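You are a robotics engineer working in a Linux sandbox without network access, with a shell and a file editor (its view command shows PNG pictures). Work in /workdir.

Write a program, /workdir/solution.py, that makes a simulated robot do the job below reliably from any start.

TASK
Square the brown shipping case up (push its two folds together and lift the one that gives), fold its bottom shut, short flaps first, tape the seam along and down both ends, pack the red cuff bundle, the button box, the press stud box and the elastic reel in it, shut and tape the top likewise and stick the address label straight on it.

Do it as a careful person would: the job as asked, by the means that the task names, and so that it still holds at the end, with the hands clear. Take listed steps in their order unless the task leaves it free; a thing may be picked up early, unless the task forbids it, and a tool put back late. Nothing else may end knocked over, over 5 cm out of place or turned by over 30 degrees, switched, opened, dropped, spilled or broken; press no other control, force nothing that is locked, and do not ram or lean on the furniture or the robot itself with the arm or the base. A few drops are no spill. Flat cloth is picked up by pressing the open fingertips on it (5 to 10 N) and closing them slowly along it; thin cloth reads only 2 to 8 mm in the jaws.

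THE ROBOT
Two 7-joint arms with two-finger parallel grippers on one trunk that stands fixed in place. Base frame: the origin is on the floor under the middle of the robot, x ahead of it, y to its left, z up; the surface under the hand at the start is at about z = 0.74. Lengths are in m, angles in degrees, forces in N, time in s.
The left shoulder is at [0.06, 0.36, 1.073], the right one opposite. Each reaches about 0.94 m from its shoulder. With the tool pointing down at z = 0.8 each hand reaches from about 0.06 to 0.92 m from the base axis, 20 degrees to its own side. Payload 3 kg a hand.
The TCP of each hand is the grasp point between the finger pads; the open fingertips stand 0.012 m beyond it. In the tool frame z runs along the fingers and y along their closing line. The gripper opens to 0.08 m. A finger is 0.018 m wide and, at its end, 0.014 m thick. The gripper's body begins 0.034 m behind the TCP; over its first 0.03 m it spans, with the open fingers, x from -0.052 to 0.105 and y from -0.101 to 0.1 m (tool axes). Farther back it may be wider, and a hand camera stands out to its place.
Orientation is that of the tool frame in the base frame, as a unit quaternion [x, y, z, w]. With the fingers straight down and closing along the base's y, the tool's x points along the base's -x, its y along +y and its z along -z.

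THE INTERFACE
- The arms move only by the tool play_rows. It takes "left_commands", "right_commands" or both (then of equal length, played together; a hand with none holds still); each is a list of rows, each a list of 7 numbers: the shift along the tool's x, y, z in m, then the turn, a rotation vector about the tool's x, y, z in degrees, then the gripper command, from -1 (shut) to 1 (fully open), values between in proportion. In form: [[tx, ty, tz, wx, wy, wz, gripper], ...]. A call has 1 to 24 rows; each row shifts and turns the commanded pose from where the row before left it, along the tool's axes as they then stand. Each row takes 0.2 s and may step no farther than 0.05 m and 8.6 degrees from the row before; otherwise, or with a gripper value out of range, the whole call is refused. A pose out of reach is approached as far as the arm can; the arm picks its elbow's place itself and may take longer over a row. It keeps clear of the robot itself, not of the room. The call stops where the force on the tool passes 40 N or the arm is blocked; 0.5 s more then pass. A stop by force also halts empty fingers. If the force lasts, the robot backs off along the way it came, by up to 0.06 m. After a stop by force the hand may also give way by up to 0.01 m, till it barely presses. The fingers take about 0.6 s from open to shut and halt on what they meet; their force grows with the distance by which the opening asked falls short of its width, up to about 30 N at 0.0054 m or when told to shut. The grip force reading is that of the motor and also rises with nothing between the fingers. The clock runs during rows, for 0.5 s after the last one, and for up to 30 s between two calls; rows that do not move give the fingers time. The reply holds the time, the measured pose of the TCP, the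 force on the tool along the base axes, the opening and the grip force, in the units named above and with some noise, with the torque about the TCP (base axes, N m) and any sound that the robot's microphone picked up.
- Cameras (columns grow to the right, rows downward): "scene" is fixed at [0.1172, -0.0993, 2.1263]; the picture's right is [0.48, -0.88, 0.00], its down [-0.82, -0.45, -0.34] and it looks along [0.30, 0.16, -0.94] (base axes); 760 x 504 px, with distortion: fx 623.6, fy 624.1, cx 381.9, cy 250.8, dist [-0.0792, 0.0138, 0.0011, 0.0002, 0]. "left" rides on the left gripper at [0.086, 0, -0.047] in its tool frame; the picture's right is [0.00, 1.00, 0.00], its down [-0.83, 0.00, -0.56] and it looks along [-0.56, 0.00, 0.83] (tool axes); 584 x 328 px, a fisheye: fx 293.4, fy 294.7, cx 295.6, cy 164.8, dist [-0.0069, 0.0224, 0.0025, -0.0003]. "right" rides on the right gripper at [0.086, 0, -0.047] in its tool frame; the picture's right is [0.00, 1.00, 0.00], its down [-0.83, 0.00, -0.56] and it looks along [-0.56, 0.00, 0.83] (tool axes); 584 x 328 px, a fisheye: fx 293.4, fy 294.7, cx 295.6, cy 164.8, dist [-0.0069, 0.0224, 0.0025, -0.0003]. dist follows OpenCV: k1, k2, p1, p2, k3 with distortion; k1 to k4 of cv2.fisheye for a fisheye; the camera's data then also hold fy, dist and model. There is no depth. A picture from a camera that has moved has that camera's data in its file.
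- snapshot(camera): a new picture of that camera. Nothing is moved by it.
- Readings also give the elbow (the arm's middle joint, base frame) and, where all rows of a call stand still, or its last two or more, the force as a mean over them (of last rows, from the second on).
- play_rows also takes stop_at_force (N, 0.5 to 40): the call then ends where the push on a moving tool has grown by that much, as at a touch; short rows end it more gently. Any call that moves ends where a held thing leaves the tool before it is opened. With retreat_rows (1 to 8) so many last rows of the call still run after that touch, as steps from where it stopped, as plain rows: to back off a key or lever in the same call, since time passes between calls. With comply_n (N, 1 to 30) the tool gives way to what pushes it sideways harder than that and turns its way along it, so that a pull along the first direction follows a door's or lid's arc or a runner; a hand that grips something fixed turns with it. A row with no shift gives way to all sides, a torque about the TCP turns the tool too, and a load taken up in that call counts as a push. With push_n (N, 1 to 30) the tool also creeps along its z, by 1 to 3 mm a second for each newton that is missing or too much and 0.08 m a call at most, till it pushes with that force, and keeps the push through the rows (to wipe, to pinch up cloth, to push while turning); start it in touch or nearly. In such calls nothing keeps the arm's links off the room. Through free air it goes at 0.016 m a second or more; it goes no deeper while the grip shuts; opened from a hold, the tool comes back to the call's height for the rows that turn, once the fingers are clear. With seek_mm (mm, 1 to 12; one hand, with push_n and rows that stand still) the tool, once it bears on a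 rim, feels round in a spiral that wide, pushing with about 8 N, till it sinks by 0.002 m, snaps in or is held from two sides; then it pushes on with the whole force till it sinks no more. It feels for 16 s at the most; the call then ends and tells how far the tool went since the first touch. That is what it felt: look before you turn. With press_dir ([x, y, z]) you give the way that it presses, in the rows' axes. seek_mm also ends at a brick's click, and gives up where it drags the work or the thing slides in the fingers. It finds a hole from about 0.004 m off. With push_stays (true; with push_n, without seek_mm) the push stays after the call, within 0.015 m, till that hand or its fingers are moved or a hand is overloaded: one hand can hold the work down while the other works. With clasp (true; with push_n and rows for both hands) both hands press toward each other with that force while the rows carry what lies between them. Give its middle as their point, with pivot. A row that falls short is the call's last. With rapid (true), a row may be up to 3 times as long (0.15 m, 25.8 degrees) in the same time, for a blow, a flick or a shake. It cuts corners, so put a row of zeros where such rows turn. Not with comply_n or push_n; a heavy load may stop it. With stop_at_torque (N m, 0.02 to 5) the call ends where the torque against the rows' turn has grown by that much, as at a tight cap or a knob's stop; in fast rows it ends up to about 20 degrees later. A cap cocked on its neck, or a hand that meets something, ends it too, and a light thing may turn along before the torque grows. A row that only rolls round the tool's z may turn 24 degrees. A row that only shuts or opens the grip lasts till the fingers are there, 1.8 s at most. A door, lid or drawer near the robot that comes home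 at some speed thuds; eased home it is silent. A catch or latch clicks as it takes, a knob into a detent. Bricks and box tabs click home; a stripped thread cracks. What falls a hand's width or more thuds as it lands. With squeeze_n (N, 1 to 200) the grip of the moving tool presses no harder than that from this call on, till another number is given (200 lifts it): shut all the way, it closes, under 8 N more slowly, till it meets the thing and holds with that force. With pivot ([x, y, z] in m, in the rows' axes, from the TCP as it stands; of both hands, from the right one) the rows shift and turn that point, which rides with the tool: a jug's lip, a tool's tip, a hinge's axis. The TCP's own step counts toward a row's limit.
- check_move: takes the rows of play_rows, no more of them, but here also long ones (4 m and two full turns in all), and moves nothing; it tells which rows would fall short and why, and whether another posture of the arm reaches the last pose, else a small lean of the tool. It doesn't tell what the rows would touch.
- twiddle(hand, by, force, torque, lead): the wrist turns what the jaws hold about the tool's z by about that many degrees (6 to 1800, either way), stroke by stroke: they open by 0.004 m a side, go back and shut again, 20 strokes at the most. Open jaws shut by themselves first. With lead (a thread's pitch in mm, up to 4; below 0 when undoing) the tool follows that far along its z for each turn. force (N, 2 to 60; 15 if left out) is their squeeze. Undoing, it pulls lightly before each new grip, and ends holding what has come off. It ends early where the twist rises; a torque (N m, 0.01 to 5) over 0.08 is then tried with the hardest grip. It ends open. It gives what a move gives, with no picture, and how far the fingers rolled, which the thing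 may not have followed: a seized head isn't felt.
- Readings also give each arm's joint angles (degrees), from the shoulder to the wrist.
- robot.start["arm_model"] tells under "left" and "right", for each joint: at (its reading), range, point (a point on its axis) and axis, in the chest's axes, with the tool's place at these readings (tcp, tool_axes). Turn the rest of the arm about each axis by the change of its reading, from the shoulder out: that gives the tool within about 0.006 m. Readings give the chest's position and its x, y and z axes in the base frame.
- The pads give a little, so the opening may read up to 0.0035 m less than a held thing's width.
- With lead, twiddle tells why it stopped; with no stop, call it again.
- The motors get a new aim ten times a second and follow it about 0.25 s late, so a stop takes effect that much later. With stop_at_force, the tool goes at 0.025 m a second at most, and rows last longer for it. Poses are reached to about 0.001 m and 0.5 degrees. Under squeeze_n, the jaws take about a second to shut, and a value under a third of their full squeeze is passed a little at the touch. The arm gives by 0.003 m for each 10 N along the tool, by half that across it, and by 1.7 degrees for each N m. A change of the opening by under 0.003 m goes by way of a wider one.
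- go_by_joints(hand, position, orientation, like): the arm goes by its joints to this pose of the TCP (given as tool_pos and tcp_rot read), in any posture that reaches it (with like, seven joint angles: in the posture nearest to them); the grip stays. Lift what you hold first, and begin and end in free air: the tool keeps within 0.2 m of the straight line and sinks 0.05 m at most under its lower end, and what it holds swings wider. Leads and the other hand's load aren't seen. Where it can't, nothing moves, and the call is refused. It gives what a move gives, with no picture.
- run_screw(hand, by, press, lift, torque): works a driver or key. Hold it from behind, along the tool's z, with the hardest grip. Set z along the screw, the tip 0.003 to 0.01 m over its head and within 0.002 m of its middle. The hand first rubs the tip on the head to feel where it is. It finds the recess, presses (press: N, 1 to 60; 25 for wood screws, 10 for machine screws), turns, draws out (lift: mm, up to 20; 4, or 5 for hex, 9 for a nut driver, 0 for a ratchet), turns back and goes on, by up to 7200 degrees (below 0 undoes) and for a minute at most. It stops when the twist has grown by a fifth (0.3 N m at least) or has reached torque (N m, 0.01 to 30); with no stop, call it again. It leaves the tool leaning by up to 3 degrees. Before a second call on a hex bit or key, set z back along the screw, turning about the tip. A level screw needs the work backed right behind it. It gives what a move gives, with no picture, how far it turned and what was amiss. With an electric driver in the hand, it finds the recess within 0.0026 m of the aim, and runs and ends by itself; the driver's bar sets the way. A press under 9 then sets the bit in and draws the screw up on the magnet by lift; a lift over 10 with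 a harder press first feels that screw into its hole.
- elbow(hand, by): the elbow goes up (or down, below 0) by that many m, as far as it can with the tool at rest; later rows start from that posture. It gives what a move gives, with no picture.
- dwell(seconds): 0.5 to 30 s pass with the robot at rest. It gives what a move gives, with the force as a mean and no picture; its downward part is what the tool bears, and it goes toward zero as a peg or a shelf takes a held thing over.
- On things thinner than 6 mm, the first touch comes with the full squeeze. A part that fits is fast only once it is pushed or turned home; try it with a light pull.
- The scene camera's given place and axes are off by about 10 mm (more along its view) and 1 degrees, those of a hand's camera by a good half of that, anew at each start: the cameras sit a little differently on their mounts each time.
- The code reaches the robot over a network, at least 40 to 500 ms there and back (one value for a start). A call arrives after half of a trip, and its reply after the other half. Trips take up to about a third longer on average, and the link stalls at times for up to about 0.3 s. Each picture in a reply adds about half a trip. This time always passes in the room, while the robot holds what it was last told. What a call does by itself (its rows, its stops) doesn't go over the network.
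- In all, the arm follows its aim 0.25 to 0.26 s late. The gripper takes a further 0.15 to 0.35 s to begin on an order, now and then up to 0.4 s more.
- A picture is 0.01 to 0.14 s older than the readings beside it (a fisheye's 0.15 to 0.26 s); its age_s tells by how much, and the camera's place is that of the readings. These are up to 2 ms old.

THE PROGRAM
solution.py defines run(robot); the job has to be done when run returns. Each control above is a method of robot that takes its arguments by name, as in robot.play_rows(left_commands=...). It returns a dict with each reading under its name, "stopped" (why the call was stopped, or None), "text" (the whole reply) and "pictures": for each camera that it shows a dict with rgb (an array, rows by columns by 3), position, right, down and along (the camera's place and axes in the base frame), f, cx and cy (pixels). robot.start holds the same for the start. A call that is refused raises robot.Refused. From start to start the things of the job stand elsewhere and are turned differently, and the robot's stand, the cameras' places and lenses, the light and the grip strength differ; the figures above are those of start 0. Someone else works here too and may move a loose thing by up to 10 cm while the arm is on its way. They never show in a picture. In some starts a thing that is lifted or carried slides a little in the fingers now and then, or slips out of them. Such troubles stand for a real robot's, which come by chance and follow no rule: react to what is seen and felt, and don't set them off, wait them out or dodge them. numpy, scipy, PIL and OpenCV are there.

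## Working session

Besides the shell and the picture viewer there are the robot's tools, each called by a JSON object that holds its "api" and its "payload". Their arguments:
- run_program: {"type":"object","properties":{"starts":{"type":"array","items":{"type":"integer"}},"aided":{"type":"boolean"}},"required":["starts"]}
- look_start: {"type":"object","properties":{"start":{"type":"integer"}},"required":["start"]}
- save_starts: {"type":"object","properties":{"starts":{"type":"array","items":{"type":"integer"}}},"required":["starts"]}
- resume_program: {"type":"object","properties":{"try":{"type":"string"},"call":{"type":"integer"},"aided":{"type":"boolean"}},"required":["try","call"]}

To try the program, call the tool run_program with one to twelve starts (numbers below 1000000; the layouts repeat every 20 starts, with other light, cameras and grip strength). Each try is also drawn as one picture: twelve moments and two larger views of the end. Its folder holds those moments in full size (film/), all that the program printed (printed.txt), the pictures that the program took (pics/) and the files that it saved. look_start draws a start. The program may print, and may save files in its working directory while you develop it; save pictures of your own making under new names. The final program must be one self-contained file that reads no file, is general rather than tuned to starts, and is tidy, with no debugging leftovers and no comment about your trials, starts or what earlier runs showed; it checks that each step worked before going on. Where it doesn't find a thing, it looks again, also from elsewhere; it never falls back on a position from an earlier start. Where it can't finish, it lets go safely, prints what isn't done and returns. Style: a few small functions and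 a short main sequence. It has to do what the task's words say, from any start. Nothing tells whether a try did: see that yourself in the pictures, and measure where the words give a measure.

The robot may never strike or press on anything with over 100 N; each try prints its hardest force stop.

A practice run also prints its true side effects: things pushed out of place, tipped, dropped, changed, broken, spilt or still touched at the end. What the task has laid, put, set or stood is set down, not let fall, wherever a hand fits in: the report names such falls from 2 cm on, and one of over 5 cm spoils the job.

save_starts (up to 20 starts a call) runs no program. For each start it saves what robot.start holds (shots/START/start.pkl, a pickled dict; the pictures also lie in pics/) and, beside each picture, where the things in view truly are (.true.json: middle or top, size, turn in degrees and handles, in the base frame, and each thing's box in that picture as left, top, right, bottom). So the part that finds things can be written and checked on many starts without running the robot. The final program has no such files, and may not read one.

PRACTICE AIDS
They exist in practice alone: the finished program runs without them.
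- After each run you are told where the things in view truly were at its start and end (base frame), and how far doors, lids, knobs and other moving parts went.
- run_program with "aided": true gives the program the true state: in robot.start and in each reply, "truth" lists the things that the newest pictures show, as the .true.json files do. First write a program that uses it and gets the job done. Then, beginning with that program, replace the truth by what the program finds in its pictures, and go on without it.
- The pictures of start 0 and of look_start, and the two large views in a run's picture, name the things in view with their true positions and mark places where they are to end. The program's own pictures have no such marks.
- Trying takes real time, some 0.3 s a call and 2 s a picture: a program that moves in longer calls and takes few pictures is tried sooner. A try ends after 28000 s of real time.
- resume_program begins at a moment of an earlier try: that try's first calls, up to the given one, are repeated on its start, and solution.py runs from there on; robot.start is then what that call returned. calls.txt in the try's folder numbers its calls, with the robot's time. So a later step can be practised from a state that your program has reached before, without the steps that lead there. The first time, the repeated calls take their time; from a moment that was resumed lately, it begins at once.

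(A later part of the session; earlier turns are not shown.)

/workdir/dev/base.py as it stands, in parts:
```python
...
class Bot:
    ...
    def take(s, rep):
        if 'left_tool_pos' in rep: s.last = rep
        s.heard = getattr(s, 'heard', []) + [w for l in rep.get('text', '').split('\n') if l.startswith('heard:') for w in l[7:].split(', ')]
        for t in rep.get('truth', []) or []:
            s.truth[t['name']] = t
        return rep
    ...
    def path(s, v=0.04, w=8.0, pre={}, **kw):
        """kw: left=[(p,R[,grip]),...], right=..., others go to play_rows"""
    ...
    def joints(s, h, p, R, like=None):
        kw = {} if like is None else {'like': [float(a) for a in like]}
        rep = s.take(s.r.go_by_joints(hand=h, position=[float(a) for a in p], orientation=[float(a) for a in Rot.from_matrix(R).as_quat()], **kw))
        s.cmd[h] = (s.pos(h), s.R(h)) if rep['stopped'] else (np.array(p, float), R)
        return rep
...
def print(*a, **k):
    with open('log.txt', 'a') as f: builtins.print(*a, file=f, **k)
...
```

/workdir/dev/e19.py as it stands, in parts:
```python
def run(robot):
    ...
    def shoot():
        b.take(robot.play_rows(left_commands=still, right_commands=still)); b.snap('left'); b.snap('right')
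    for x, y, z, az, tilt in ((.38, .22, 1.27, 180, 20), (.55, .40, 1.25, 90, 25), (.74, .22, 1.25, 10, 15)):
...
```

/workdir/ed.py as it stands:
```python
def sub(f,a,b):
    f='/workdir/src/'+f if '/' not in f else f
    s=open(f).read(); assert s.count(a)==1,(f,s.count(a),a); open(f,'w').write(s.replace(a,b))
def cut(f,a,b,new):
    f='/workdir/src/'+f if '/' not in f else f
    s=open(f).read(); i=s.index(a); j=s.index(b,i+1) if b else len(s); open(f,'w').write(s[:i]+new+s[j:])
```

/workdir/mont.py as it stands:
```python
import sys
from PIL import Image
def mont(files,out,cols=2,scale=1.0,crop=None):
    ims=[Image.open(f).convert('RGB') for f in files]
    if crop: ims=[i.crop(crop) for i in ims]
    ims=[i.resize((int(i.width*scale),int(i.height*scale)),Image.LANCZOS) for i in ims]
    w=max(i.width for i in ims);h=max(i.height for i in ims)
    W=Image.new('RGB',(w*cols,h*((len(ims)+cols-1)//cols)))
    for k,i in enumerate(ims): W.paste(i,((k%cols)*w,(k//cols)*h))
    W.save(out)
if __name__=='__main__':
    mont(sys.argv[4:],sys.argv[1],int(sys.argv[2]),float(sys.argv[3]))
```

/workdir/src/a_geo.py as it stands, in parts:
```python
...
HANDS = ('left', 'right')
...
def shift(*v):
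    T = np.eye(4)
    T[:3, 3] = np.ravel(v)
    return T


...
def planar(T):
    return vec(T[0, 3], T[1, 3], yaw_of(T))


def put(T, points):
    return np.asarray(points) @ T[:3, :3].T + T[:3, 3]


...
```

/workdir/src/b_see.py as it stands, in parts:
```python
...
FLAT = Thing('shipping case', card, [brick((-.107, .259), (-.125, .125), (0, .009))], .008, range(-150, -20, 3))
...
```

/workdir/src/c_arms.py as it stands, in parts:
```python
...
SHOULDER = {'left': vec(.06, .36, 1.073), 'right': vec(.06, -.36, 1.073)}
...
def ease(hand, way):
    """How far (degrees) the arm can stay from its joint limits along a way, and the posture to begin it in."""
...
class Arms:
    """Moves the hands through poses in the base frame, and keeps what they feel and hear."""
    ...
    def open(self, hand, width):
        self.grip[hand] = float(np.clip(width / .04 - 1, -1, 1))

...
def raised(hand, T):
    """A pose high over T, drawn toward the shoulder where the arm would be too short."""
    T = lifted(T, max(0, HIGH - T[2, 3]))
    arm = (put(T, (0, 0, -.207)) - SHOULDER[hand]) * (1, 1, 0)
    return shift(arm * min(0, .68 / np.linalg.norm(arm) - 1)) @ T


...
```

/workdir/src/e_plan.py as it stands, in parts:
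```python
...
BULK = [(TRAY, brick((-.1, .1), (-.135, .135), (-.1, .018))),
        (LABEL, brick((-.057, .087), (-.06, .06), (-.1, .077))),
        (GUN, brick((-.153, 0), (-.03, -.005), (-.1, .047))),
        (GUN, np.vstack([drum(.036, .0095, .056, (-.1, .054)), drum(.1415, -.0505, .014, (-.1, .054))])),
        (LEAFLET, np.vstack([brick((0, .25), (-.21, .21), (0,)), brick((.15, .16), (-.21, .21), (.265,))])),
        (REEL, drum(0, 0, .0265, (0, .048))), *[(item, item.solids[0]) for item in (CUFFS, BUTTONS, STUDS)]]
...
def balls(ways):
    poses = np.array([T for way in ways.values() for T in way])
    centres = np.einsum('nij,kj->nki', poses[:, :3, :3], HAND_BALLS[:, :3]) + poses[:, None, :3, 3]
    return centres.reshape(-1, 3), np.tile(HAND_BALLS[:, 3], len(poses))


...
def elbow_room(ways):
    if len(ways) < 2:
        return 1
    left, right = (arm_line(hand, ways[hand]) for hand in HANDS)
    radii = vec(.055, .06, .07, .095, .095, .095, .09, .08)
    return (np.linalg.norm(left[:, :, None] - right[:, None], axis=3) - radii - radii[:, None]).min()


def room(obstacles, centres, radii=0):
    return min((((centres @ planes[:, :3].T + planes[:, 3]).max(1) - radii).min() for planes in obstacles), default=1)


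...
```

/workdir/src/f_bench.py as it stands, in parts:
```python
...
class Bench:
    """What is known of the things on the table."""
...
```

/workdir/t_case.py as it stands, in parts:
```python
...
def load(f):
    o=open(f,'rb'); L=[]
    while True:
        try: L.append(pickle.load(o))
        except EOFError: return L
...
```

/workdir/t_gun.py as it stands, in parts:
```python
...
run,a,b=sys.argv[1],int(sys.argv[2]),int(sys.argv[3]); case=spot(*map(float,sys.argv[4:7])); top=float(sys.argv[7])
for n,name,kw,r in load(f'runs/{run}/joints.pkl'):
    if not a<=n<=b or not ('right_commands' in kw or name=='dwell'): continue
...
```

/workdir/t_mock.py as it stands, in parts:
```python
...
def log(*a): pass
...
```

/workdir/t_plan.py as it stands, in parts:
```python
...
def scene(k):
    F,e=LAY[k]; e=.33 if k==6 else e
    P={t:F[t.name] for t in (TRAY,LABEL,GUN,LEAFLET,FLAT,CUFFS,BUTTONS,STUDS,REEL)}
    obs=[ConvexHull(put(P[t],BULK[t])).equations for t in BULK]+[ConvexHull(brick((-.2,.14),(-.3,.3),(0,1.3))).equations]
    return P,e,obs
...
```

View /tmp/m.png

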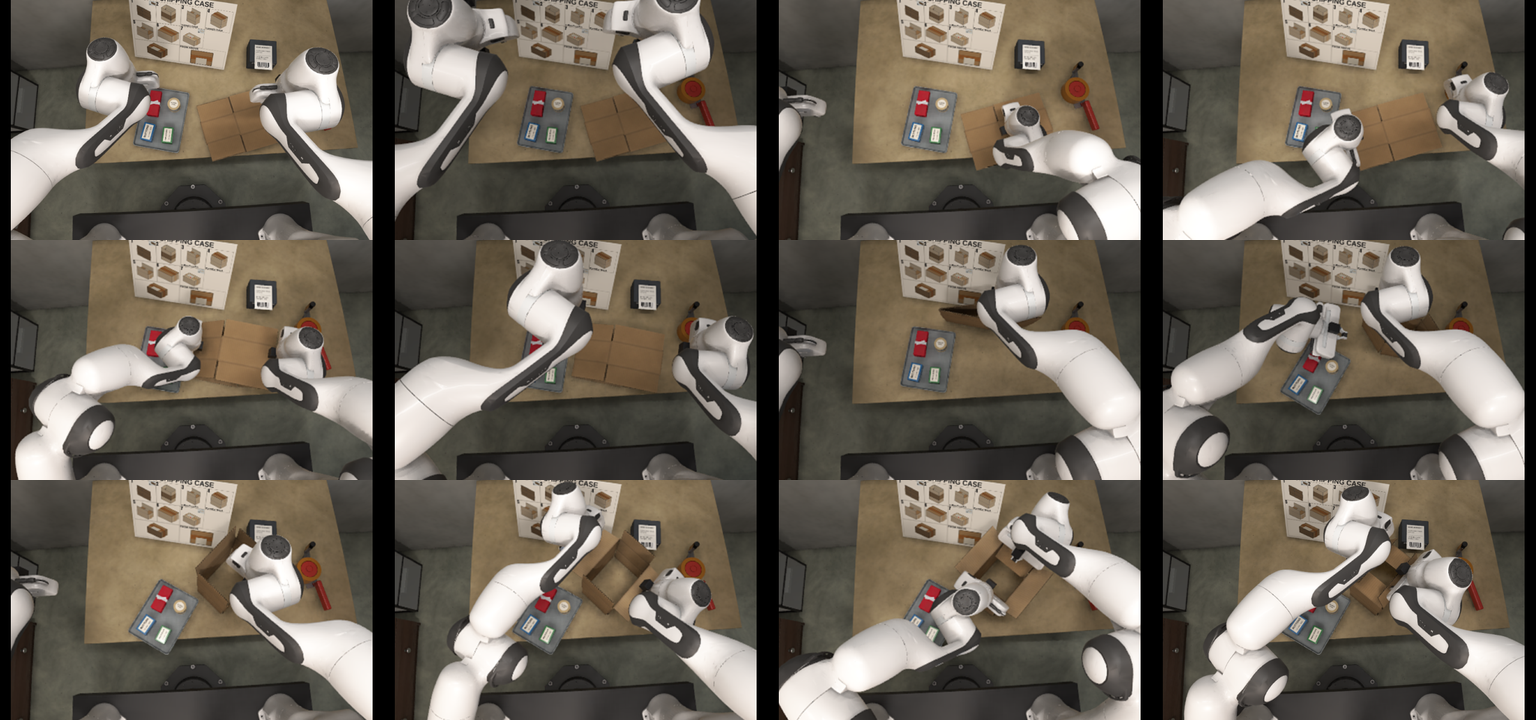

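View /tmp/m2.png

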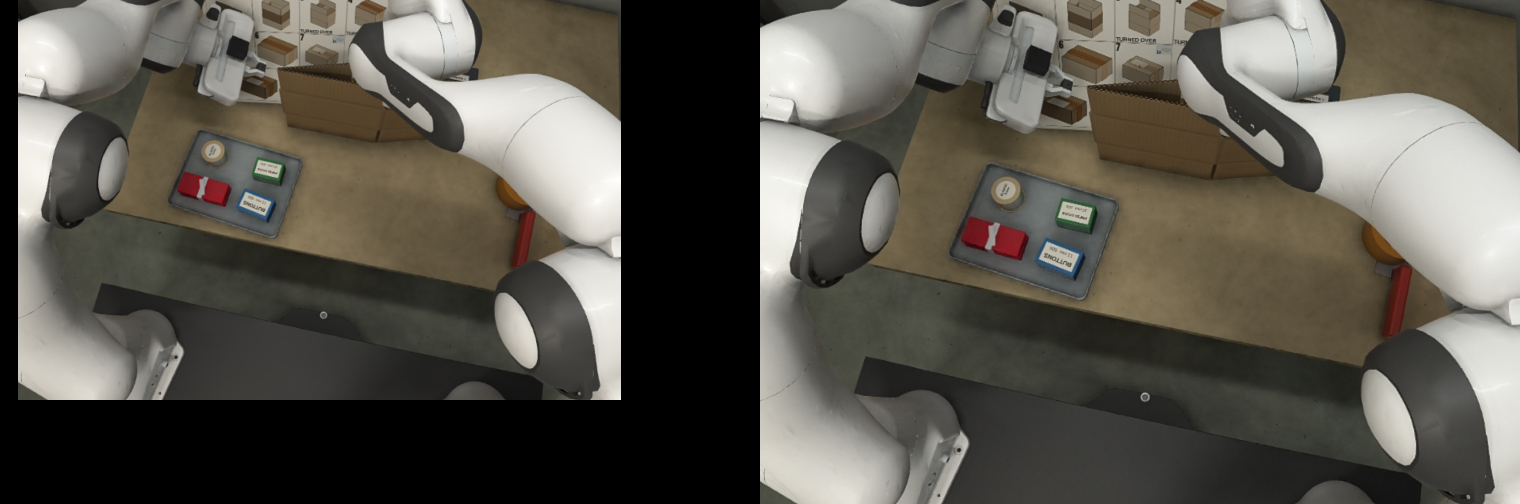

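```bash
cd /workdir && awk '/^#3/,/^#4/' runs/048_start47/trace.txt | cut -c1-170 | head -12; python - <<'E'
import sys; sys.argv=sys.argv[:1]
from t_case import *
np.set_printoptions(precision=3,suppress=True,linewidth=170)
import json
for run,calls in (('048_start47',range(58,67)),('048_start45',(47,48))):
    S=[s for s in load(f'runs/{run}/states.pkl') if s['k']==3][0]
    print(run,{n:planar(T).round(3).tolist() for n,T in S['place'].items()},S['bench']['edge'],S['bench']['skew'])
    for n,name,kw,r in load(f'runs/{run}/joints.pkl'):
        if n in calls and ('left_commands' in kw or kw.get('hand')=='left'):
            T=shift(r['left_tool_pos']); T[:3,:3]=Rotation.from_quat(r['left_tcp_rot']).as_matrix()
            print(n,r['left_joint angles'],'elbow',r['left_elbow'],'tcp',T[:3,3],'wrist',put(T,(0,0,-.207)))
    s=run[-2:]; t=json.load(open(glob.glob(f'shots/{int(s)%20}/pics/*scene.true.json')[0]))
    for x in (t if isinstance(t,list) else t['things']):
        if 'leaf' in x['name'] or 'tray' in x['name']: print({k:x[k] for k in x if k in ('name','centre','size','yaw','tilt')})
E
```

```text
#3 square the case (call 58, t 121)
59 124s by_joints:515<swing:529 l [0.703 0.093 1.11 ] F[ 0.2  0.8 -1.2] T0.04 g0.0 m72
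60 127s square_case:1094 l [0.739 0.018 0.9  ] F[0.9 0.9 1. ] T0.05 g0.0 m46
61 132s square_case:1095 l [ 0.589 -0.051  0.9  ] F[ 2.4  0.8 -0.3] T0.02 g0.0 m64
62 136s square_case:1095 l [ 0.577 -0.162  0.9  ] F[0.4 3.1 1.1] T0.09 g0.0 m27
63 142s wait:487<square_case:1096 l [ 0.577 -0.163  0.9  ] F[0.5 3.1 1.3] T0.06 g0.0 m27 r [ 0.679 -0.187  0.982] F[-1.  -2.3  0.6] T0.34 g0.0035 m71
64 146s square_case:1097 l [ 0.605 -0.03   0.899] F[ 0.4 -0.4 -0.6] T0.05 g0.0 m63
65 148s square_case:1098 l [0.619 0.03  1.05 ] F[ 0.2 -0.3  0.6] T0.01 g0.0 m66
66 150s square_case:1099 r [ 0.679 -0.187  0.996] F[-0.2 -0.8  0.6] T0.10 g0.0034 m72
67 152s square_case:1100 r [ 0.678 -0.186  0.981] F[0.5 0.1 1.5] T0.16 g0.0034 m71 stopped in row 6 (right hand): the force on the tool changed by as much as was asked; t
68 154s jaws:483<unpinch:982 r [ 0.677 -0.185  0.981] F[-0.7  1.2 -0.5] T0.01 g0.0303 m71
69 156s unpinch:983<square_case:1102 r [ 0.679 -0.187  1.062] F[ 0.  -0.8  0.5] T0.06 g0.0303 m77
048_start47 {'shipping case': [0.559, -0.143, -106.75], 'tape gun': [0.605, -0.557, 12.0], 'address label': [0.786, -0.35, -7.5], 'tray': [0.553, 0.106, 76.75], 'leaflet': [0.814, 0.02, -12.0], 'red cuff bundle': [0.619, 0.136, -12.25], 'button box': [0.494, 0.164, -16.5], 'press stud box': [0.474, 0.079, -7.875], 'elastic reel': [0.606, 0.049, -2.0]} 0.374 14.5
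59 [-4.5, 26.9, 17.1, 88.3, 55.3, 74.8, -109.4] elbow [0.275, 0.3526, 1.3166] tcp [0.703 0.093 1.11 ] wrist [0.734 0.27  1.213]
60 [3.9, 52.5, 17.2, 76.4, 55.3, 61.5, -118.0] elbow [0.3557, 0.3153, 1.2033] tcp [0.739 0.018 0.9  ] wrist [0.769 0.195 1.003]
61 [6.0, 35.3, 24.7, 107.4, 69.9, 46.7, -129.6] elbow [0.2999, 0.3018, 1.2892] tcp [ 0.589 -0.051  0.9  ] wrist [0.621 0.125 1.004]
62 [24.9, 39.8, 24.3, 95.5, 137.3, 11.8, -160.7] elbow [0.2837, 0.2192, 1.2705] tcp [ 0.577 -0.162  0.9  ] wrist [ 0.496 -0.003  1.003]
64 [2.1, 36.4, 26.4, 106.6, 66.8, 47.5, -129.0] elbow [0.3045, 0.3141, 1.2832] tcp [ 0.605 -0.03   0.899] wrist [0.635 0.146 1.003]
65 [-4.8, 19.3, 25.3, 108.5, 61.8, 61.3, -116.9] elbow [0.2373, 0.3395, 1.3477] tcp [0.619 0.03  1.05 ] wrist [0.649 0.207 1.154]
{'name': 'grey trims tray', 'centre': [0.554, 0.106, 0.748], 'size': [0.2, 0.27, 0.016], 'yaw': -103.0, 'tilt': 0}
048_start45 {'shipping case': [0.536, -0.05, -95.5], 'tape gun': [0.536, -0.404, -6.125], 'address label': [0.744, -0.198, -0.5], 'tray': [0.451, 0.252, -6.25], 'leaflet': [0.678, 0.156, 8.0], 'red cuff bundle': [0.415, 0.314, 85.0], 'button box': [0.402, 0.188, 79.5], 'press stud box': [0.487, 0.178, -92.5], 'elastic reel': [0.502, 0.312, 3.875]} 0.32599999999999996 16.0
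47 [14.3, 10.8, -17.9, 109.8, 67.2, 75.7, -116.7] elbow [0.2002, 0.3517, 1.3707] tcp [0.663 0.228 1.11 ] wrist [0.648 0.406 1.214]
48 [12.8, 29.8, -15.6, 111.7, 78.2, 70.6, -137.5] elbow [0.2877, 0.3341, 1.3083] tcp [0.664 0.227 0.907] wrist [0.649 0.406 1.01 ]
{'name': 'shipping case leaflet', 'centre': [0.774, 0.164, 0.873], 'size': [0.42, 0.193, 0.265], 'yaw': -82.0, 'tilt': 0}
{'name': 'grey trims tray', 'centre': [0.453, 0.254, 0.748], 'size': [0.2, 0.27, 0.016], 'yaw': -6.0, 'tilt': 0}
```

```bash
cd /workdir && python mont.py /tmp/m.png 2 1 runs/048_start47/film/06*.png runs/048_start47/film/07*.png && cat t_mock.py
```

```text
"""kinematic mock: checks python errors + planner on saved layouts"""
import sys,os,pickle,glob
src=''.join(open(f).read() for f in sorted(glob.glob('/workdir/src/*.py')) if 'z_dev' not in f)
exec(src); np.set_printoptions(precision=3,suppress=True,linewidth=170)
LAY=pickle.load(open('/workdir/layouts.pkl','rb')); out=[]
def log(*a): pass
class Fake:
    class Refused(Exception): pass
    def __init__(s):
        s.T={h:parked(h) for h in HANDS}; s.t=0; s.n=0; s.start=s.rep()
    def rep(s,stopped=None):
        e=elbow_room({h:[s.T[h]] for h in HANDS})
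        if e<-.03:
            f=sys._getframe(); N=[]
            while f: N.append(f.f_code.co_name); f=f.f_back
            out.append(f'ARMS{e*1000:.0f}:'+N[-2][:6])
        d=dict(text='heard: rip, snap',stopped=stopped,t=s.t); s.n+=1
        for h in HANDS: d.update({h+'_tool_pos':s.T[h][:3,3],h+'_tcp_rot':Rotation.from_matrix(s.T[h][:3,:3]).as_quat(),h+'_force':[0,0,0],h+'_finger_gap':.022})
        return d
    def play_rows(s,**k):
        for h in HANDS:
            R=k.get(h+'_commands',[]); assert len(R)<=24
            for r in R:
                assert np.linalg.norm(r[:3])<=.05 and np.linalg.norm(r[3:6])<=8.6,r
                s.T[h]=s.T[h]@shift(r[:3])@turn(vec(*r[3:6]),1)
                if not len(postures(h,s.T[h])): out.append(f'UNREACH {h} '+sys._getframe(2).f_code.co_name+sys._getframe(3).f_code.co_name)
            if R: n=len(R)
        s.t+=.2*n+.8; return s.rep()
    def dwell(s,seconds): s.t+=seconds; return s.rep()
    def go_by_joints(s,hand,position,orientation,like):
        s.T[hand]=shift(position); s.T[hand][:3,:3]=Rotation.from_quat(orientation).as_matrix(); s.t+=3; return s.rep()
def check(good,what):
    if not good and ('room' in what or 'reach' in what): raise Trouble(what)
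Arms.look=lambda s,*h:[]
def fit(views,tint,solids,x,steps,slack=0): return x,1
def fit_edges(views,b,x,steps): return x,1
def best(o,ob,b=best):
    w,s=b(o,ob); out.append((f'({w[0,3]:.2f},{w[1,3]:.2f},{yaw_of(w):.0f})' if isinstance(w,np.ndarray) else str(np.round(w,2).tolist() if not isinstance(w,tuple) or not isinstance(w[0],str) else w[0][0]))+f'{s:.0f}'); return w,s
def swing(self,ways,f=Arms.swing):
    for h,w in ways.items():
        m=ease(h,[raised(h,w[0]),*w])[0]
        if m<4: out.append(f'[{h[0]}{m:.0f} {sys._getframe(1).f_code.co_name}]')
    f(self,ways)
Arms.swing=swing
for k in eval(sys.argv[1]):
    F,e=LAY[k]; r=Fake(); b=Bench(Arms(r)); b.edge=.33 if k==6 else e; b.place={t:F[t.name] for t in b.sought}; out.clear()
    for i,(name,step,*a) in list(enumerate(steps()))[1:]:
        n=len(out)
        try: step(b,*a)
        except Exception as ex: out.append(f'CRASH {ex!r}'); break
        if len(out)>n: out.insert(n,'| '+step.__name__[:5])
    print(k,*out,f't {r.t:.0f} calls {r.n}',flush=True)
```

View /tmp/m.png

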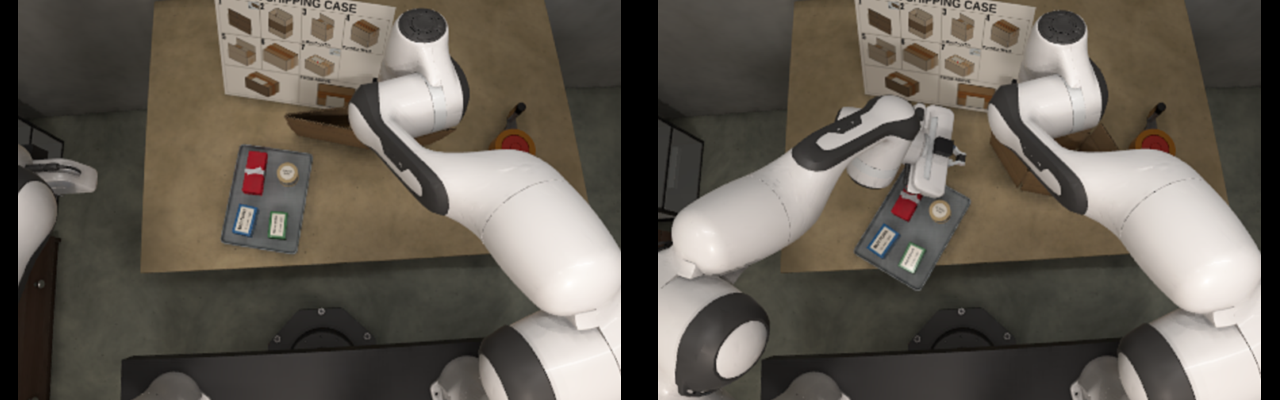

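```bash
cd /workdir && awk '/^#7/,0' runs/048_start53/trace.txt | cut -c1-420 | grep -v REFUSED; python - <<'E'
import sys; sys.argv=sys.argv[:1]
from t_case import *
np.set_printoptions(precision=3,suppress=True,linewidth=170)
LAY=pickle.load(open('layouts.pkl','rb'))
tiles=[]
for k in range(20):
    F,e=LAY[k]; img=np.full((330,420,3),255,np.uint8)
    px=lambda p: np.int32(np.c_[210-p[:,1]*300,370-p[:,0]*300])
    for x in np.arange(.2,1.11,.1): cv2.line(img,(0,int(370-x*300)),(420,int(370-x*300)),(225,225,225))
    for y in np.arange(-.6,.61,.1): cv2.line(img,(int(210-y*300),0),(int(210-y*300),330),(225,225,225) if abs(y)>.01 else (150,150,150))
    cv2.line(img,(0,int(370-e*300)),(420,int(370-e*300)),(0,0,0))
    for th,s in BULK+[(FLAT,FLAT.solids[0])]:
        cv2.polylines(img,[cv2.convexHull(px(put(F[th.name],s)))],True,(0,120,200) if th is FLAT else (200,0,0),1)
    for h in HANDS: cv2.circle(img,tuple(px(SHOULDER[h][None]+(.1,0,0))[0].tolist()),4,(0,0,0))
    cv2.putText(img,f'{k} edge {e:.2f}',(5,20),0,.6,(0,0,255)); tiles.append(img)
cv2.imwrite('/tmp/m.png',np.vstack([np.hstack(tiles[i:i+5]) for i in range(0,20,5)]))
E
```

```text
#7 fold the long flaps (call 98, t 246)
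99 248s rise:508<swing:526 l [0.568 0.093 1.11 ] F[ 0.5  0.3 -1. ] T0.03 g0.0798 m49 r [ 0.661 -0.072  1.109] F[ 0.9  0.7 -1.1] T0.02 g0.0797 m76
100 250s by_joints:515<swing:529 l [0.677 0.074 1.153] F[-1.   0.1 -0.5] T0.05 g0.0798 m69
103 253s by_joints:515<swing:532 r [ 0.5  -0.42  1.14] F[ 0.3 -0.5  0. ] T0.02 g0.0797 m44
105 256s swing:535<find_case:886 r [ 0.522 -0.047  1.153] F[0.2 0.6 0. ] T0.02 g0.0797 m67 right hand out of reach, approached as far as the arm can: row 9 (row 9: the arm would meet the other arm; short by 0.007 m and 1.0 degrees)
  case [  0.6141   0.0091 -60.75  ] skew 88 flaps 83 -57 moved 0 err [-0.7809 -1.1386] 0.2 |  lbof=85.1 rbof=82.1 babof=-55.6 fbof=-57.1 lw=89.1
TROUBLE a pose was out of reach call 105 ['fold:1143', 'spy_find:1426', 'find_case:886', 'swing:535', 'go:476', 'move:472']
end 105 256.0 grip 0.0 0.0
106 snap scene []   case [0.548, -0.028, 0.866] -61.0 90; fbof=-57.1 babof=-55.6 lbof=85.1 rbof=82.1 baw=90.9
```

View /tmp/m.png

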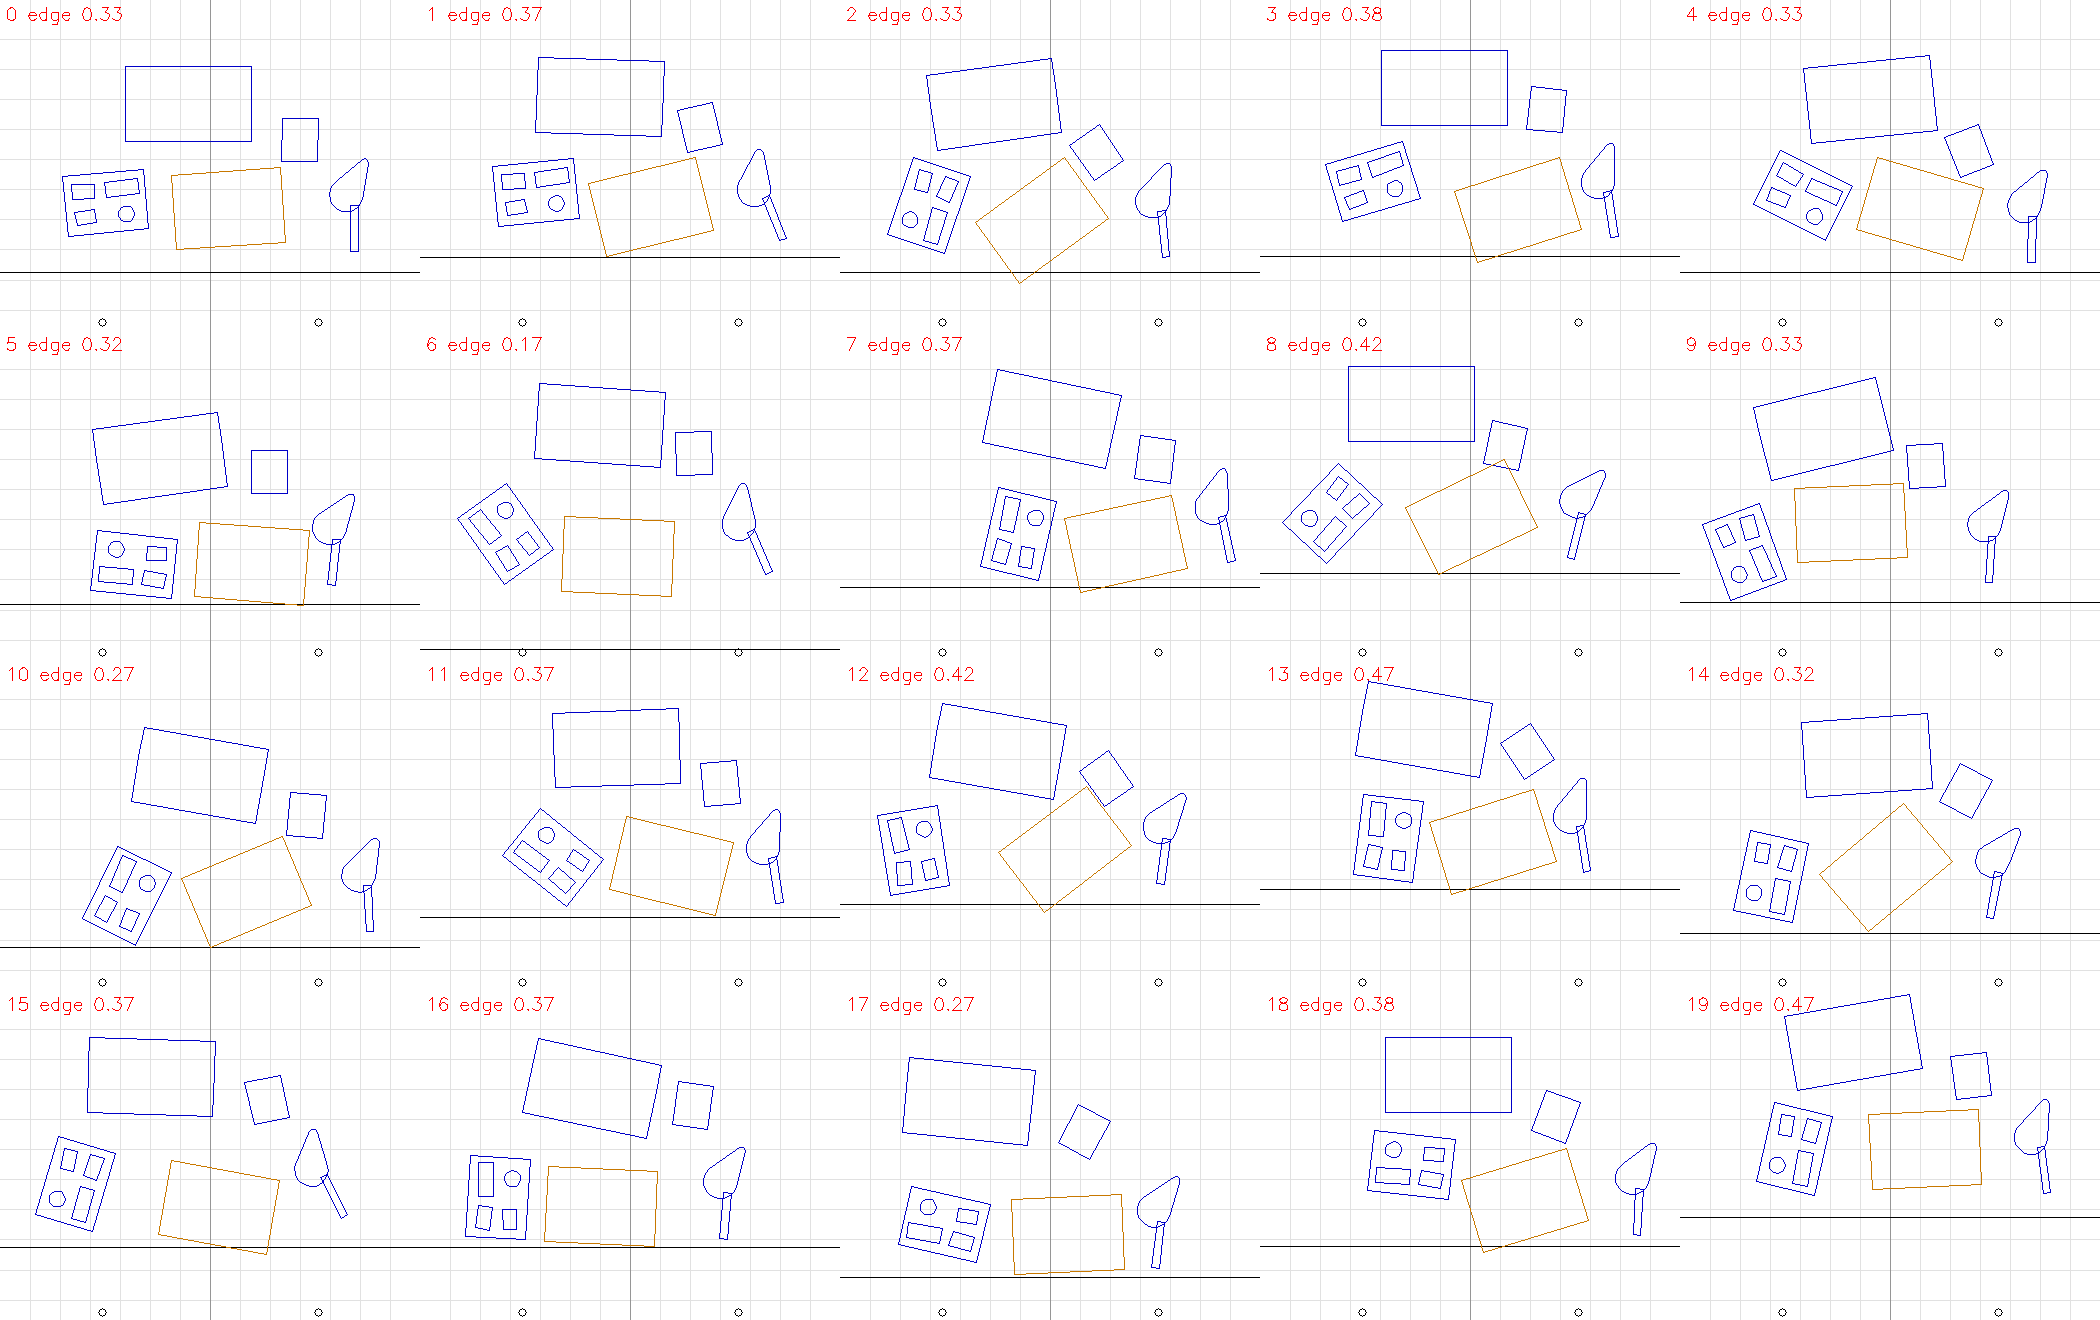

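```bash
cd /workdir && python - <<'E'
import sys; sys.path.insert(0,'/workdir')
from ed import *
sub('t_mock.py',"""    w,s=b(o,ob); out.append(""","""    w,s=b(o,ob)
    if s<WHY and w is not None:
        _,cost,moves,load=next(x for x in o if x[0] is w)
        names=['body']*3+[t.name[-4:] for t,_ in BULK if t in BENCH.place]
        T=[(600*room([p],load),'load/'+n) for p,n in zip(ob,names)]+[(600*room([p],*balls(m)),f'hand{i}/'+n) for p,n in zip(ob,names) for i,m in enumerate(moves)]
        T+=[(600*elbow_room(m),f'elbow{i}') for i,m in enumerate(moves)]+[(ease(h,[raised(h,y[0]),*y])[0],f'ease{i}{h[0]}') for i,m in enumerate(moves) for h,y in m.items()]
        out.append('<'+' '.join(f'{n}:{v:.0f}' for v,n in sorted(T)[:3] if v<10)+f' c{cost:.0f}>')
    out.append(""")
sub('t_mock.py',"b=Bench(Arms(r));","BENCH=b=Bench(Arms(r));")
sub('t_mock.py',"def log(*a): pass","def log(*a): pass\nWHY=3")
E
(python t_mock.py 'range(0,20,2)' > /tmp/a.txt 2>&1 &  python t_mock.py 'range(1,20,2)' > /tmp/b.txt 2>&1; wait); sort -n /tmp/a.txt /tmp/b.txt | sed -E 's/\| pack [^|]*//g'
```

```text
0 | open_ (0.47,-0.01,-86)9 (0.55,-0.03,-105)14 | stand (0.55,-0.08,-105)11 | make_ (0.59,-0.04,-45)10 r14 | tape (0.63,0.04,-180)4 | turn_ (0.55,-0.08,0)11 | make_ (0.55,0.04,45)5 r14 | tape (0.55,0.04,-150)6 | label (0.55,0.04,30)16 t 1013 calls 393
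1 | open_ (0.53,0.00,-76)-4 (0.61,-0.06,-105)13 | stand (0.59,-0.12,-105)11 | make_ (0.59,-0.08,-45)10 r14 | tape (0.63,0.04,-180)5 | turn_ (0.59,-0.08,-30)10 | make_ (0.55,-0.08,-60)3 r15 | tape (0.63,0.04,-180)5 | label (0.59,0.04,15)11 t 1020 calls 394
2 | open_ (0.43,0.09,-54)-10 (0.47,0.13,-54)6 | stand (0.47,0.00,-105)4 | make_ (0.59,0.04,45)10 r15 | tape (0.63,0.04,-180)8 | turn_ (0.55,0.00,-15)11 | make_ (0.59,0.08,60)2 r14 | fold [r-99 find_case] UNREACH right fold<module> | tape (0.63,0.12,-180)2 | label (0.59,0.16,15)11 t 1036 calls 402
3 | open_ (0.59,-0.01,-72)-1 (0.63,-0.05,-90)14 | stand (0.64,-0.08,-105)11 | make_ (0.64,-0.08,-45)11 r14 | tape (0.64,0.08,-180)9 | turn_ (0.52,0.04,15)10 | make_ (0.56,0.00,45)6 r15 | tape (0.64,0.08,-180)10 | label (0.60,0.04,15)11 t 1041 calls 403
4 | open_ (0.56,-0.03,-106)6 (0.56,-0.03,-106)6 | stand (0.55,-0.14,-105)11 | make_ (0.59,-0.06,-45)10 r14 | tape (0.63,0.06,-180)8 | turn_ (0.47,-0.10,0)10 | make_ (0.55,-0.02,45)1 r14 | tape (0.63,0.06,-180)8 | label (0.59,0.06,15)11 t 1016 calls 394
5 | open_ (0.46,-0.06,-94)-5 (0.54,-0.04,-94)6 | stand (0.50,-0.14,-105)4 | make_ (0.54,-0.06,-45)3 r14 | tape (0.54,0.02,-150)-2 [r4 tape] | turn_ (0.54,-0.06,-15)10 | make_ (0.54,-0.06,-30)-1 r16 | tape (0.54,0.06,-150)-3 | label (0.54,0.02,15)11 t 1014 calls 394
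6 | open_ (0.46,0.04,-92)9 (0.54,0.04,-92)14 | stand (0.55,0.03,-105)12 | make_ (0.59,0.03,45)11 r15 | tape (0.63,0.07,-180)10 | turn_ (0.59,0.07,-15)11 | make_ (0.59,0.07,45)11 r14 | tape (0.63,0.07,-180)11 | label (0.59,0.07,15)11 t 1037 calls 403
7 | open_ (0.46,-0.16,-78)-2 (0.56,-0.22,-78)-2 | stand (0.51,-0.25,-75)-5 [r0 stand_case] | squar [l1 square_case] | make_ (0.59,-0.17,-45)5 r15 | tape (0.71,-0.17,165)-6 | turn_ (0.55,-0.29,-15)10 | make_ (0.55,-0.17,-45)-1 r15 | tape (0.67,-0.21,-180)-6 [r3 tape] | label (0.55,-0.17,120)7 UNREACH left carry_by_wallssettle t 1043 calls 403
8 | open_ (0.52,0.10,-64)9 (0.52,0.12,-64)14 | stand (0.52,0.07,-90)10 | make_ (0.60,0.07,45)10 r14 | tape (0.64,0.07,-180)11 | turn_ (0.60,0.03,0)11 | make_ (0.60,0.03,45)2 r14 | tape (0.60,0.07,-180)11 | label (0.60,0.07,15)12 t 1029 calls 402
9 | open_ (0.47,0.11,-87)7 (0.53,0.11,-87)14 | stand (0.55,0.10,-90)12 | make_ (0.59,0.06,45)10 r14 | tape (0.63,0.10,-180)10 | turn_ (0.59,0.10,-15)11 | make_ (0.51,0.06,30)3 r14 | tape (0.63,0.10,-180)10 | label (0.59,0.10,15)11 t 1036 calls 403
10 | open_ (0.41,-0.03,-67)10 (0.53,-0.03,-105)4 | stand (0.57,-0.01,-105)3 | make_ (0.53,0.03,45)4 r15 | tape (0.53,0.03,-150)-1 [r3 tape] | turn_ (0.45,-0.09,15)10 | make_ (0.53,-0.01,45)0 r15 | tape (0.53,0.07,-150)3 | label (0.53,0.07,30)16 t 1017 calls 395
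11 | open_ (0.57,-0.06,-104)0 (0.61,-0.08,-104)14 | stand (0.63,-0.08,-105)12 | make_ (0.63,-0.08,-45)11 r14 | tape (0.59,0.04,-180)4 | turn_ (0.63,-0.08,-15)10 | make_ (0.55,-0.04,-30)4 r16 | tape (0.67,-0.04,-180)7 | label (0.59,-0.04,15)11 t 1020 calls 395
12 | open_ (0.54,0.05,-53)-9 (0.54,0.07,-75)14 | stand (0.56,0.06,-90)11 | make_ (0.60,0.06,45)11 r14 | tape (0.60,0.06,-180)8 | turn_ (0.60,0.06,0)16 | make_ (0.60,0.10,45)11 r14 | tape (0.60,0.10,-180)9 | label (0.60,0.10,0)16 t 997 calls 385
13 | open_ (0.60,-0.00,-72)-7 (0.56,-0.04,-105)10 | stand (0.61,-0.14,-105)10 | make_ (0.61,-0.02,60)-8 r16 | tape (0.73,-0.14,165)8 | turn_ (0.61,-0.10,-15)8 | make_ (0.65,-0.06,-45)-0 r15 | tape (0.69,-0.02,165)8 | label (0.65,-0.02,30)11 t 1024 calls 395
14 | open_ (0.43,0.05,-50)2 (0.51,0.07,-75)14 | stand (0.58,0.05,-105)11 | make_ (0.58,0.05,45)11 r15 | tape (0.62,0.09,-180)10 | turn_ (0.62,0.05,-15)11 | make_ (0.54,0.05,45)5 r14 | tape (0.62,0.09,-180)10 | label (0.62,0.09,15)12 t 1035 calls 403
15 | open_ (0.52,0.04,-101)16 (0.54,0.04,-101)14 | stand (0.55,0.02,-105)12 | make_ (0.59,0.02,45)11 r15 | tape (0.63,0.06,-180)10 | turn_ (0.63,0.06,15)12 | make_ (0.59,0.10,45)10 r15 | tape (0.63,0.10,-180)11 | label (0.63,0.10,15)12 t 1017 calls 395
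16 | open_ (0.52,0.17,-93)4 (0.54,0.11,-93)14 | stand (0.59,0.05,-90)11 | make_ (0.59,0.05,45)11 r14 | tape (0.59,0.05,-180)6 | turn_ (0.59,0.05,0)16 | make_ (0.55,0.05,45)7 r14 | tape (0.59,0.05,-180)6 | label (0.55,0.05,15)11 t 997 calls 386
17 | open_ (0.39,0.06,-88)-3 (0.51,-0.02,-90)2 | stand (0.53,-0.02,-90)1 | make_ (0.57,0.02,45)9 r14 | tape (0.53,0.06,-150)-0 [r4 tape] | turn_ (0.53,0.06,-15)11 | make_ (0.49,0.06,30)2 r14 | tape (0.61,-0.06,165)1 | label (0.53,-0.02,15)10 t 1038 calls 403
18 | open_ (0.47,-0.09,-73)1 (0.55,-0.09,-105)4 | stand (0.56,-0.20,-105)2 | make_ (0.60,-0.12,-45)9 r14 | tape (0.68,-0.08,-180)1 | turn_ (0.52,-0.08,15)10 | make_ (0.56,-0.04,-30)2 r14 | tape (0.68,-0.04,-180)9 | label (0.56,-0.08,15)10 t 1042 calls 403
19 | open_ (0.64,-0.02,-87)9 (0.64,-0.02,-87)16 | stand (0.61,-0.06,-105)11 | make_ (0.61,-0.02,60)-8 r16 | tape (0.61,0.10,-180)9 | turn_ (0.61,-0.02,15)10 | make_ (0.65,0.02,45)11 r15 | tape (0.65,0.06,-180)11 | label (0.65,0.06,30)11 t 1034 calls 402Traceback (most recent call last):
  File "<stdin>", line 3, in <module>
  File "/workdir/ed.py", line 3, in sub
    s=open(f).read(); assert s.count(a)==1,(f,s.count(a),a); open(f,'w').write(s.replace(a,b))
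      ~~~~^^^
FileNotFoundError: [Errno 2] No such file or directory: '/workdir/src/t_mock.py'
```

```bash
cd /workdir && cat ed.py && python - <<'E'
import sys; sys.path.insert(0,'/workdir')
from ed import *
F='../t_mock.py'
sub(F,"""    w,s=b(o,ob); out.append(""","""    w,s=b(o,ob)
    if s<WHY and w is not None:
        _,cost,moves,load=next(x for x in o if x[0] is w)
        names=['body']*3+[t.name[-4:] for t,_ in BULK if t in BENCH.place]
        T=[(600*room([p],load),'load/'+n) for p,n in zip(ob,names)]+[(600*room([p],*balls(m)),f'hand{i}/'+n) for p,n in zip(ob,names) for i,m in enumerate(moves)]
        T+=[(600*elbow_room(m),f'elbow{i}') for i,m in enumerate(moves)]+[(ease(h,[raised(h,y[0]),*y])[0],f'ease{i}{h[0]}') for i,m in enumerate(moves) for h,y in m.items()]
        out.append('<'+' '.join(f'{n}:{v:.0f}' for v,n in sorted(T)[:3] if v<10)+f' c{cost:.0f}>')
    out.append(""")
sub(F,"b=Bench(Arms(r));","BENCH=b=Bench(Arms(r));")
sub(F,"def log(*a): pass","def log(*a): pass\nWHY=3")
E
cat > mock <<'E'
#!/bin/bash
# ./mock [layout list]  (python expression)
cd /workdir; L=${1:-range(20)}
(python t_mock.py "list($L)[0::2]" > /tmp/a.txt 2>&1 &  python t_mock.py "list($L)[1::2]" > /tmp/b.txt 2>&1; wait); sort -n /tmp/a.txt /tmp/b.txt | sed -E 's/\| pack [^|]*//g'
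E
chmod +x mock; ./mock '(1,2,4,5,7,10,12,13,17,18,19)'
```

```text
def sub(f,a,b):
    f='/workdir/src/'+f if '/' not in f else f
    s=open(f).read(); assert s.count(a)==1,(f,s.count(a),a); open(f,'w').write(s.replace(a,b))
def cut(f,a,b,new):
    f='/workdir/src/'+f if '/' not in f else f
    s=open(f).read(); i=s.index(a); j=s.index(b,i+1) if b else len(s); open(f,'w').write(s[:i]+new+s[j:])
1 | open_ (0.53,0.00,-76)-4 (0.61,-0.06,-105)13 | stand (0.59,-0.12,-105)11 | make_ (0.59,-0.08,-45)10 r14 | tape (0.63,0.04,-180)5 | turn_ (0.59,-0.08,-30)10 | make_ (0.55,-0.08,-60)3 r15 | tape (0.63,0.04,-180)5 | label (0.59,0.04,15)11 t 1020 calls 394
2 | open_ (0.43,0.09,-54)-10 (0.47,0.13,-54)6 | stand (0.47,0.00,-105)4 | make_ (0.59,0.04,45)10 r15 | tape (0.63,0.04,-180)8 | turn_ (0.55,0.00,-15)11 | make_ (0.59,0.08,60)2 r14 | fold [r-99 find_case] UNREACH right fold<module> | tape (0.63,0.12,-180)2 | label (0.59,0.16,15)11 t 1036 calls 402
4 | open_ (0.56,-0.03,-106)6 (0.56,-0.03,-106)6 | stand (0.55,-0.14,-105)11 | make_ (0.59,-0.06,-45)10 r14 | tape (0.63,0.06,-180)8 | turn_ (0.47,-0.10,0)10 | make_ (0.55,-0.02,45)1 r14 | tape (0.63,0.06,-180)8 | label (0.59,0.06,15)11 t 1016 calls 394
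5 | open_ (0.46,-0.06,-94)-5 (0.54,-0.04,-94)6 | stand (0.50,-0.14,-105)4 | make_ (0.54,-0.06,-45)3 r14 | tape (0.54,0.02,-150)-2 [r4 tape] | turn_ (0.54,-0.06,-15)10 | make_ (0.54,-0.06,-30)-1 r16 | tape (0.54,0.06,-150)-3 | label (0.54,0.02,15)11 t 1014 calls 394
7 | open_ (0.46,-0.16,-78)-2 (0.56,-0.22,-78)-2 | stand (0.51,-0.25,-75)-5 [r0 stand_case] | squar [l1 square_case] | make_ (0.59,-0.17,-45)5 r15 | tape (0.71,-0.17,165)-6 | turn_ (0.55,-0.29,-15)10 | make_ (0.55,-0.17,-45)-1 r15 | tape (0.67,-0.21,-180)-6 [r3 tape] | label (0.55,-0.17,120)7 UNREACH left carry_by_wallssettle t 1043 calls 403
10 | open_ (0.41,-0.03,-67)10 (0.53,-0.03,-105)4 | stand (0.57,-0.01,-105)3 | make_ (0.53,0.03,45)4 r15 | tape (0.53,0.03,-150)-1 [r3 tape] | turn_ (0.45,-0.09,15)10 | make_ (0.53,-0.01,45)0 r15 | tape (0.53,0.07,-150)3 | label (0.53,0.07,30)16 t 1017 calls 395
12 | open_ (0.54,0.05,-53)-9 (0.54,0.07,-75)14 | stand (0.56,0.06,-90)11 | make_ (0.60,0.06,45)11 r14 | tape (0.60,0.06,-180)8 | turn_ (0.60,0.06,0)16 | make_ (0.60,0.10,45)11 r14 | tape (0.60,0.10,-180)9 | label (0.60,0.10,0)16 t 997 calls 385
13 | open_ (0.60,-0.00,-72)-7 (0.56,-0.04,-105)10 | stand (0.61,-0.14,-105)10 | make_ (0.61,-0.02,60)-8 r16 | tape (0.73,-0.14,165)8 | turn_ (0.61,-0.10,-15)8 | make_ (0.65,-0.06,-45)-0 r15 | tape (0.69,-0.02,165)8 | label (0.65,-0.02,30)11 t 1024 calls 395
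17 | open_ (0.39,0.06,-88)-3 (0.51,-0.02,-90)2 | stand (0.53,-0.02,-90)1 | make_ (0.57,0.02,45)9 r14 | tape (0.53,0.06,-150)-0 [r4 tape] | turn_ (0.53,0.06,-15)11 | make_ (0.49,0.06,30)2 r14 | tape (0.61,-0.06,165)1 | label (0.53,-0.02,15)10 t 1038 calls 403
18 | open_ (0.47,-0.09,-73)1 (0.55,-0.09,-105)4 | stand (0.56,-0.20,-105)2 | make_ (0.60,-0.12,-45)9 r14 | tape (0.68,-0.08,-180)1 | turn_ (0.52,-0.08,15)10 | make_ (0.56,-0.04,-30)2 r14 | tape (0.68,-0.04,-180)9 | label (0.56,-0.08,15)10 t 1042 calls 403
19 | open_ (0.64,-0.02,-87)9 (0.64,-0.02,-87)16 | stand (0.61,-0.06,-105)11 | make_ (0.61,-0.02,60)-8 r16 | tape (0.61,0.10,-180)9 | turn_ (0.61,-0.02,15)10 | make_ (0.65,0.02,45)11 r15 | tape (0.65,0.06,-180)11 | label (0.65,0.06,30)11 t 1034 calls 402Traceback (most recent call last):
  File "<stdin>", line 4, in <module>
  File "/workdir/ed.py", line 3, in sub
    s=open(f).read(); assert s.count(a)==1,(f,s.count(a),a); open(f,'w').write(s.replace(a,b))
      ~~~~^^^
FileNotFoundError: [Errno 2] No such file or directory: '../t_mock.py'
```

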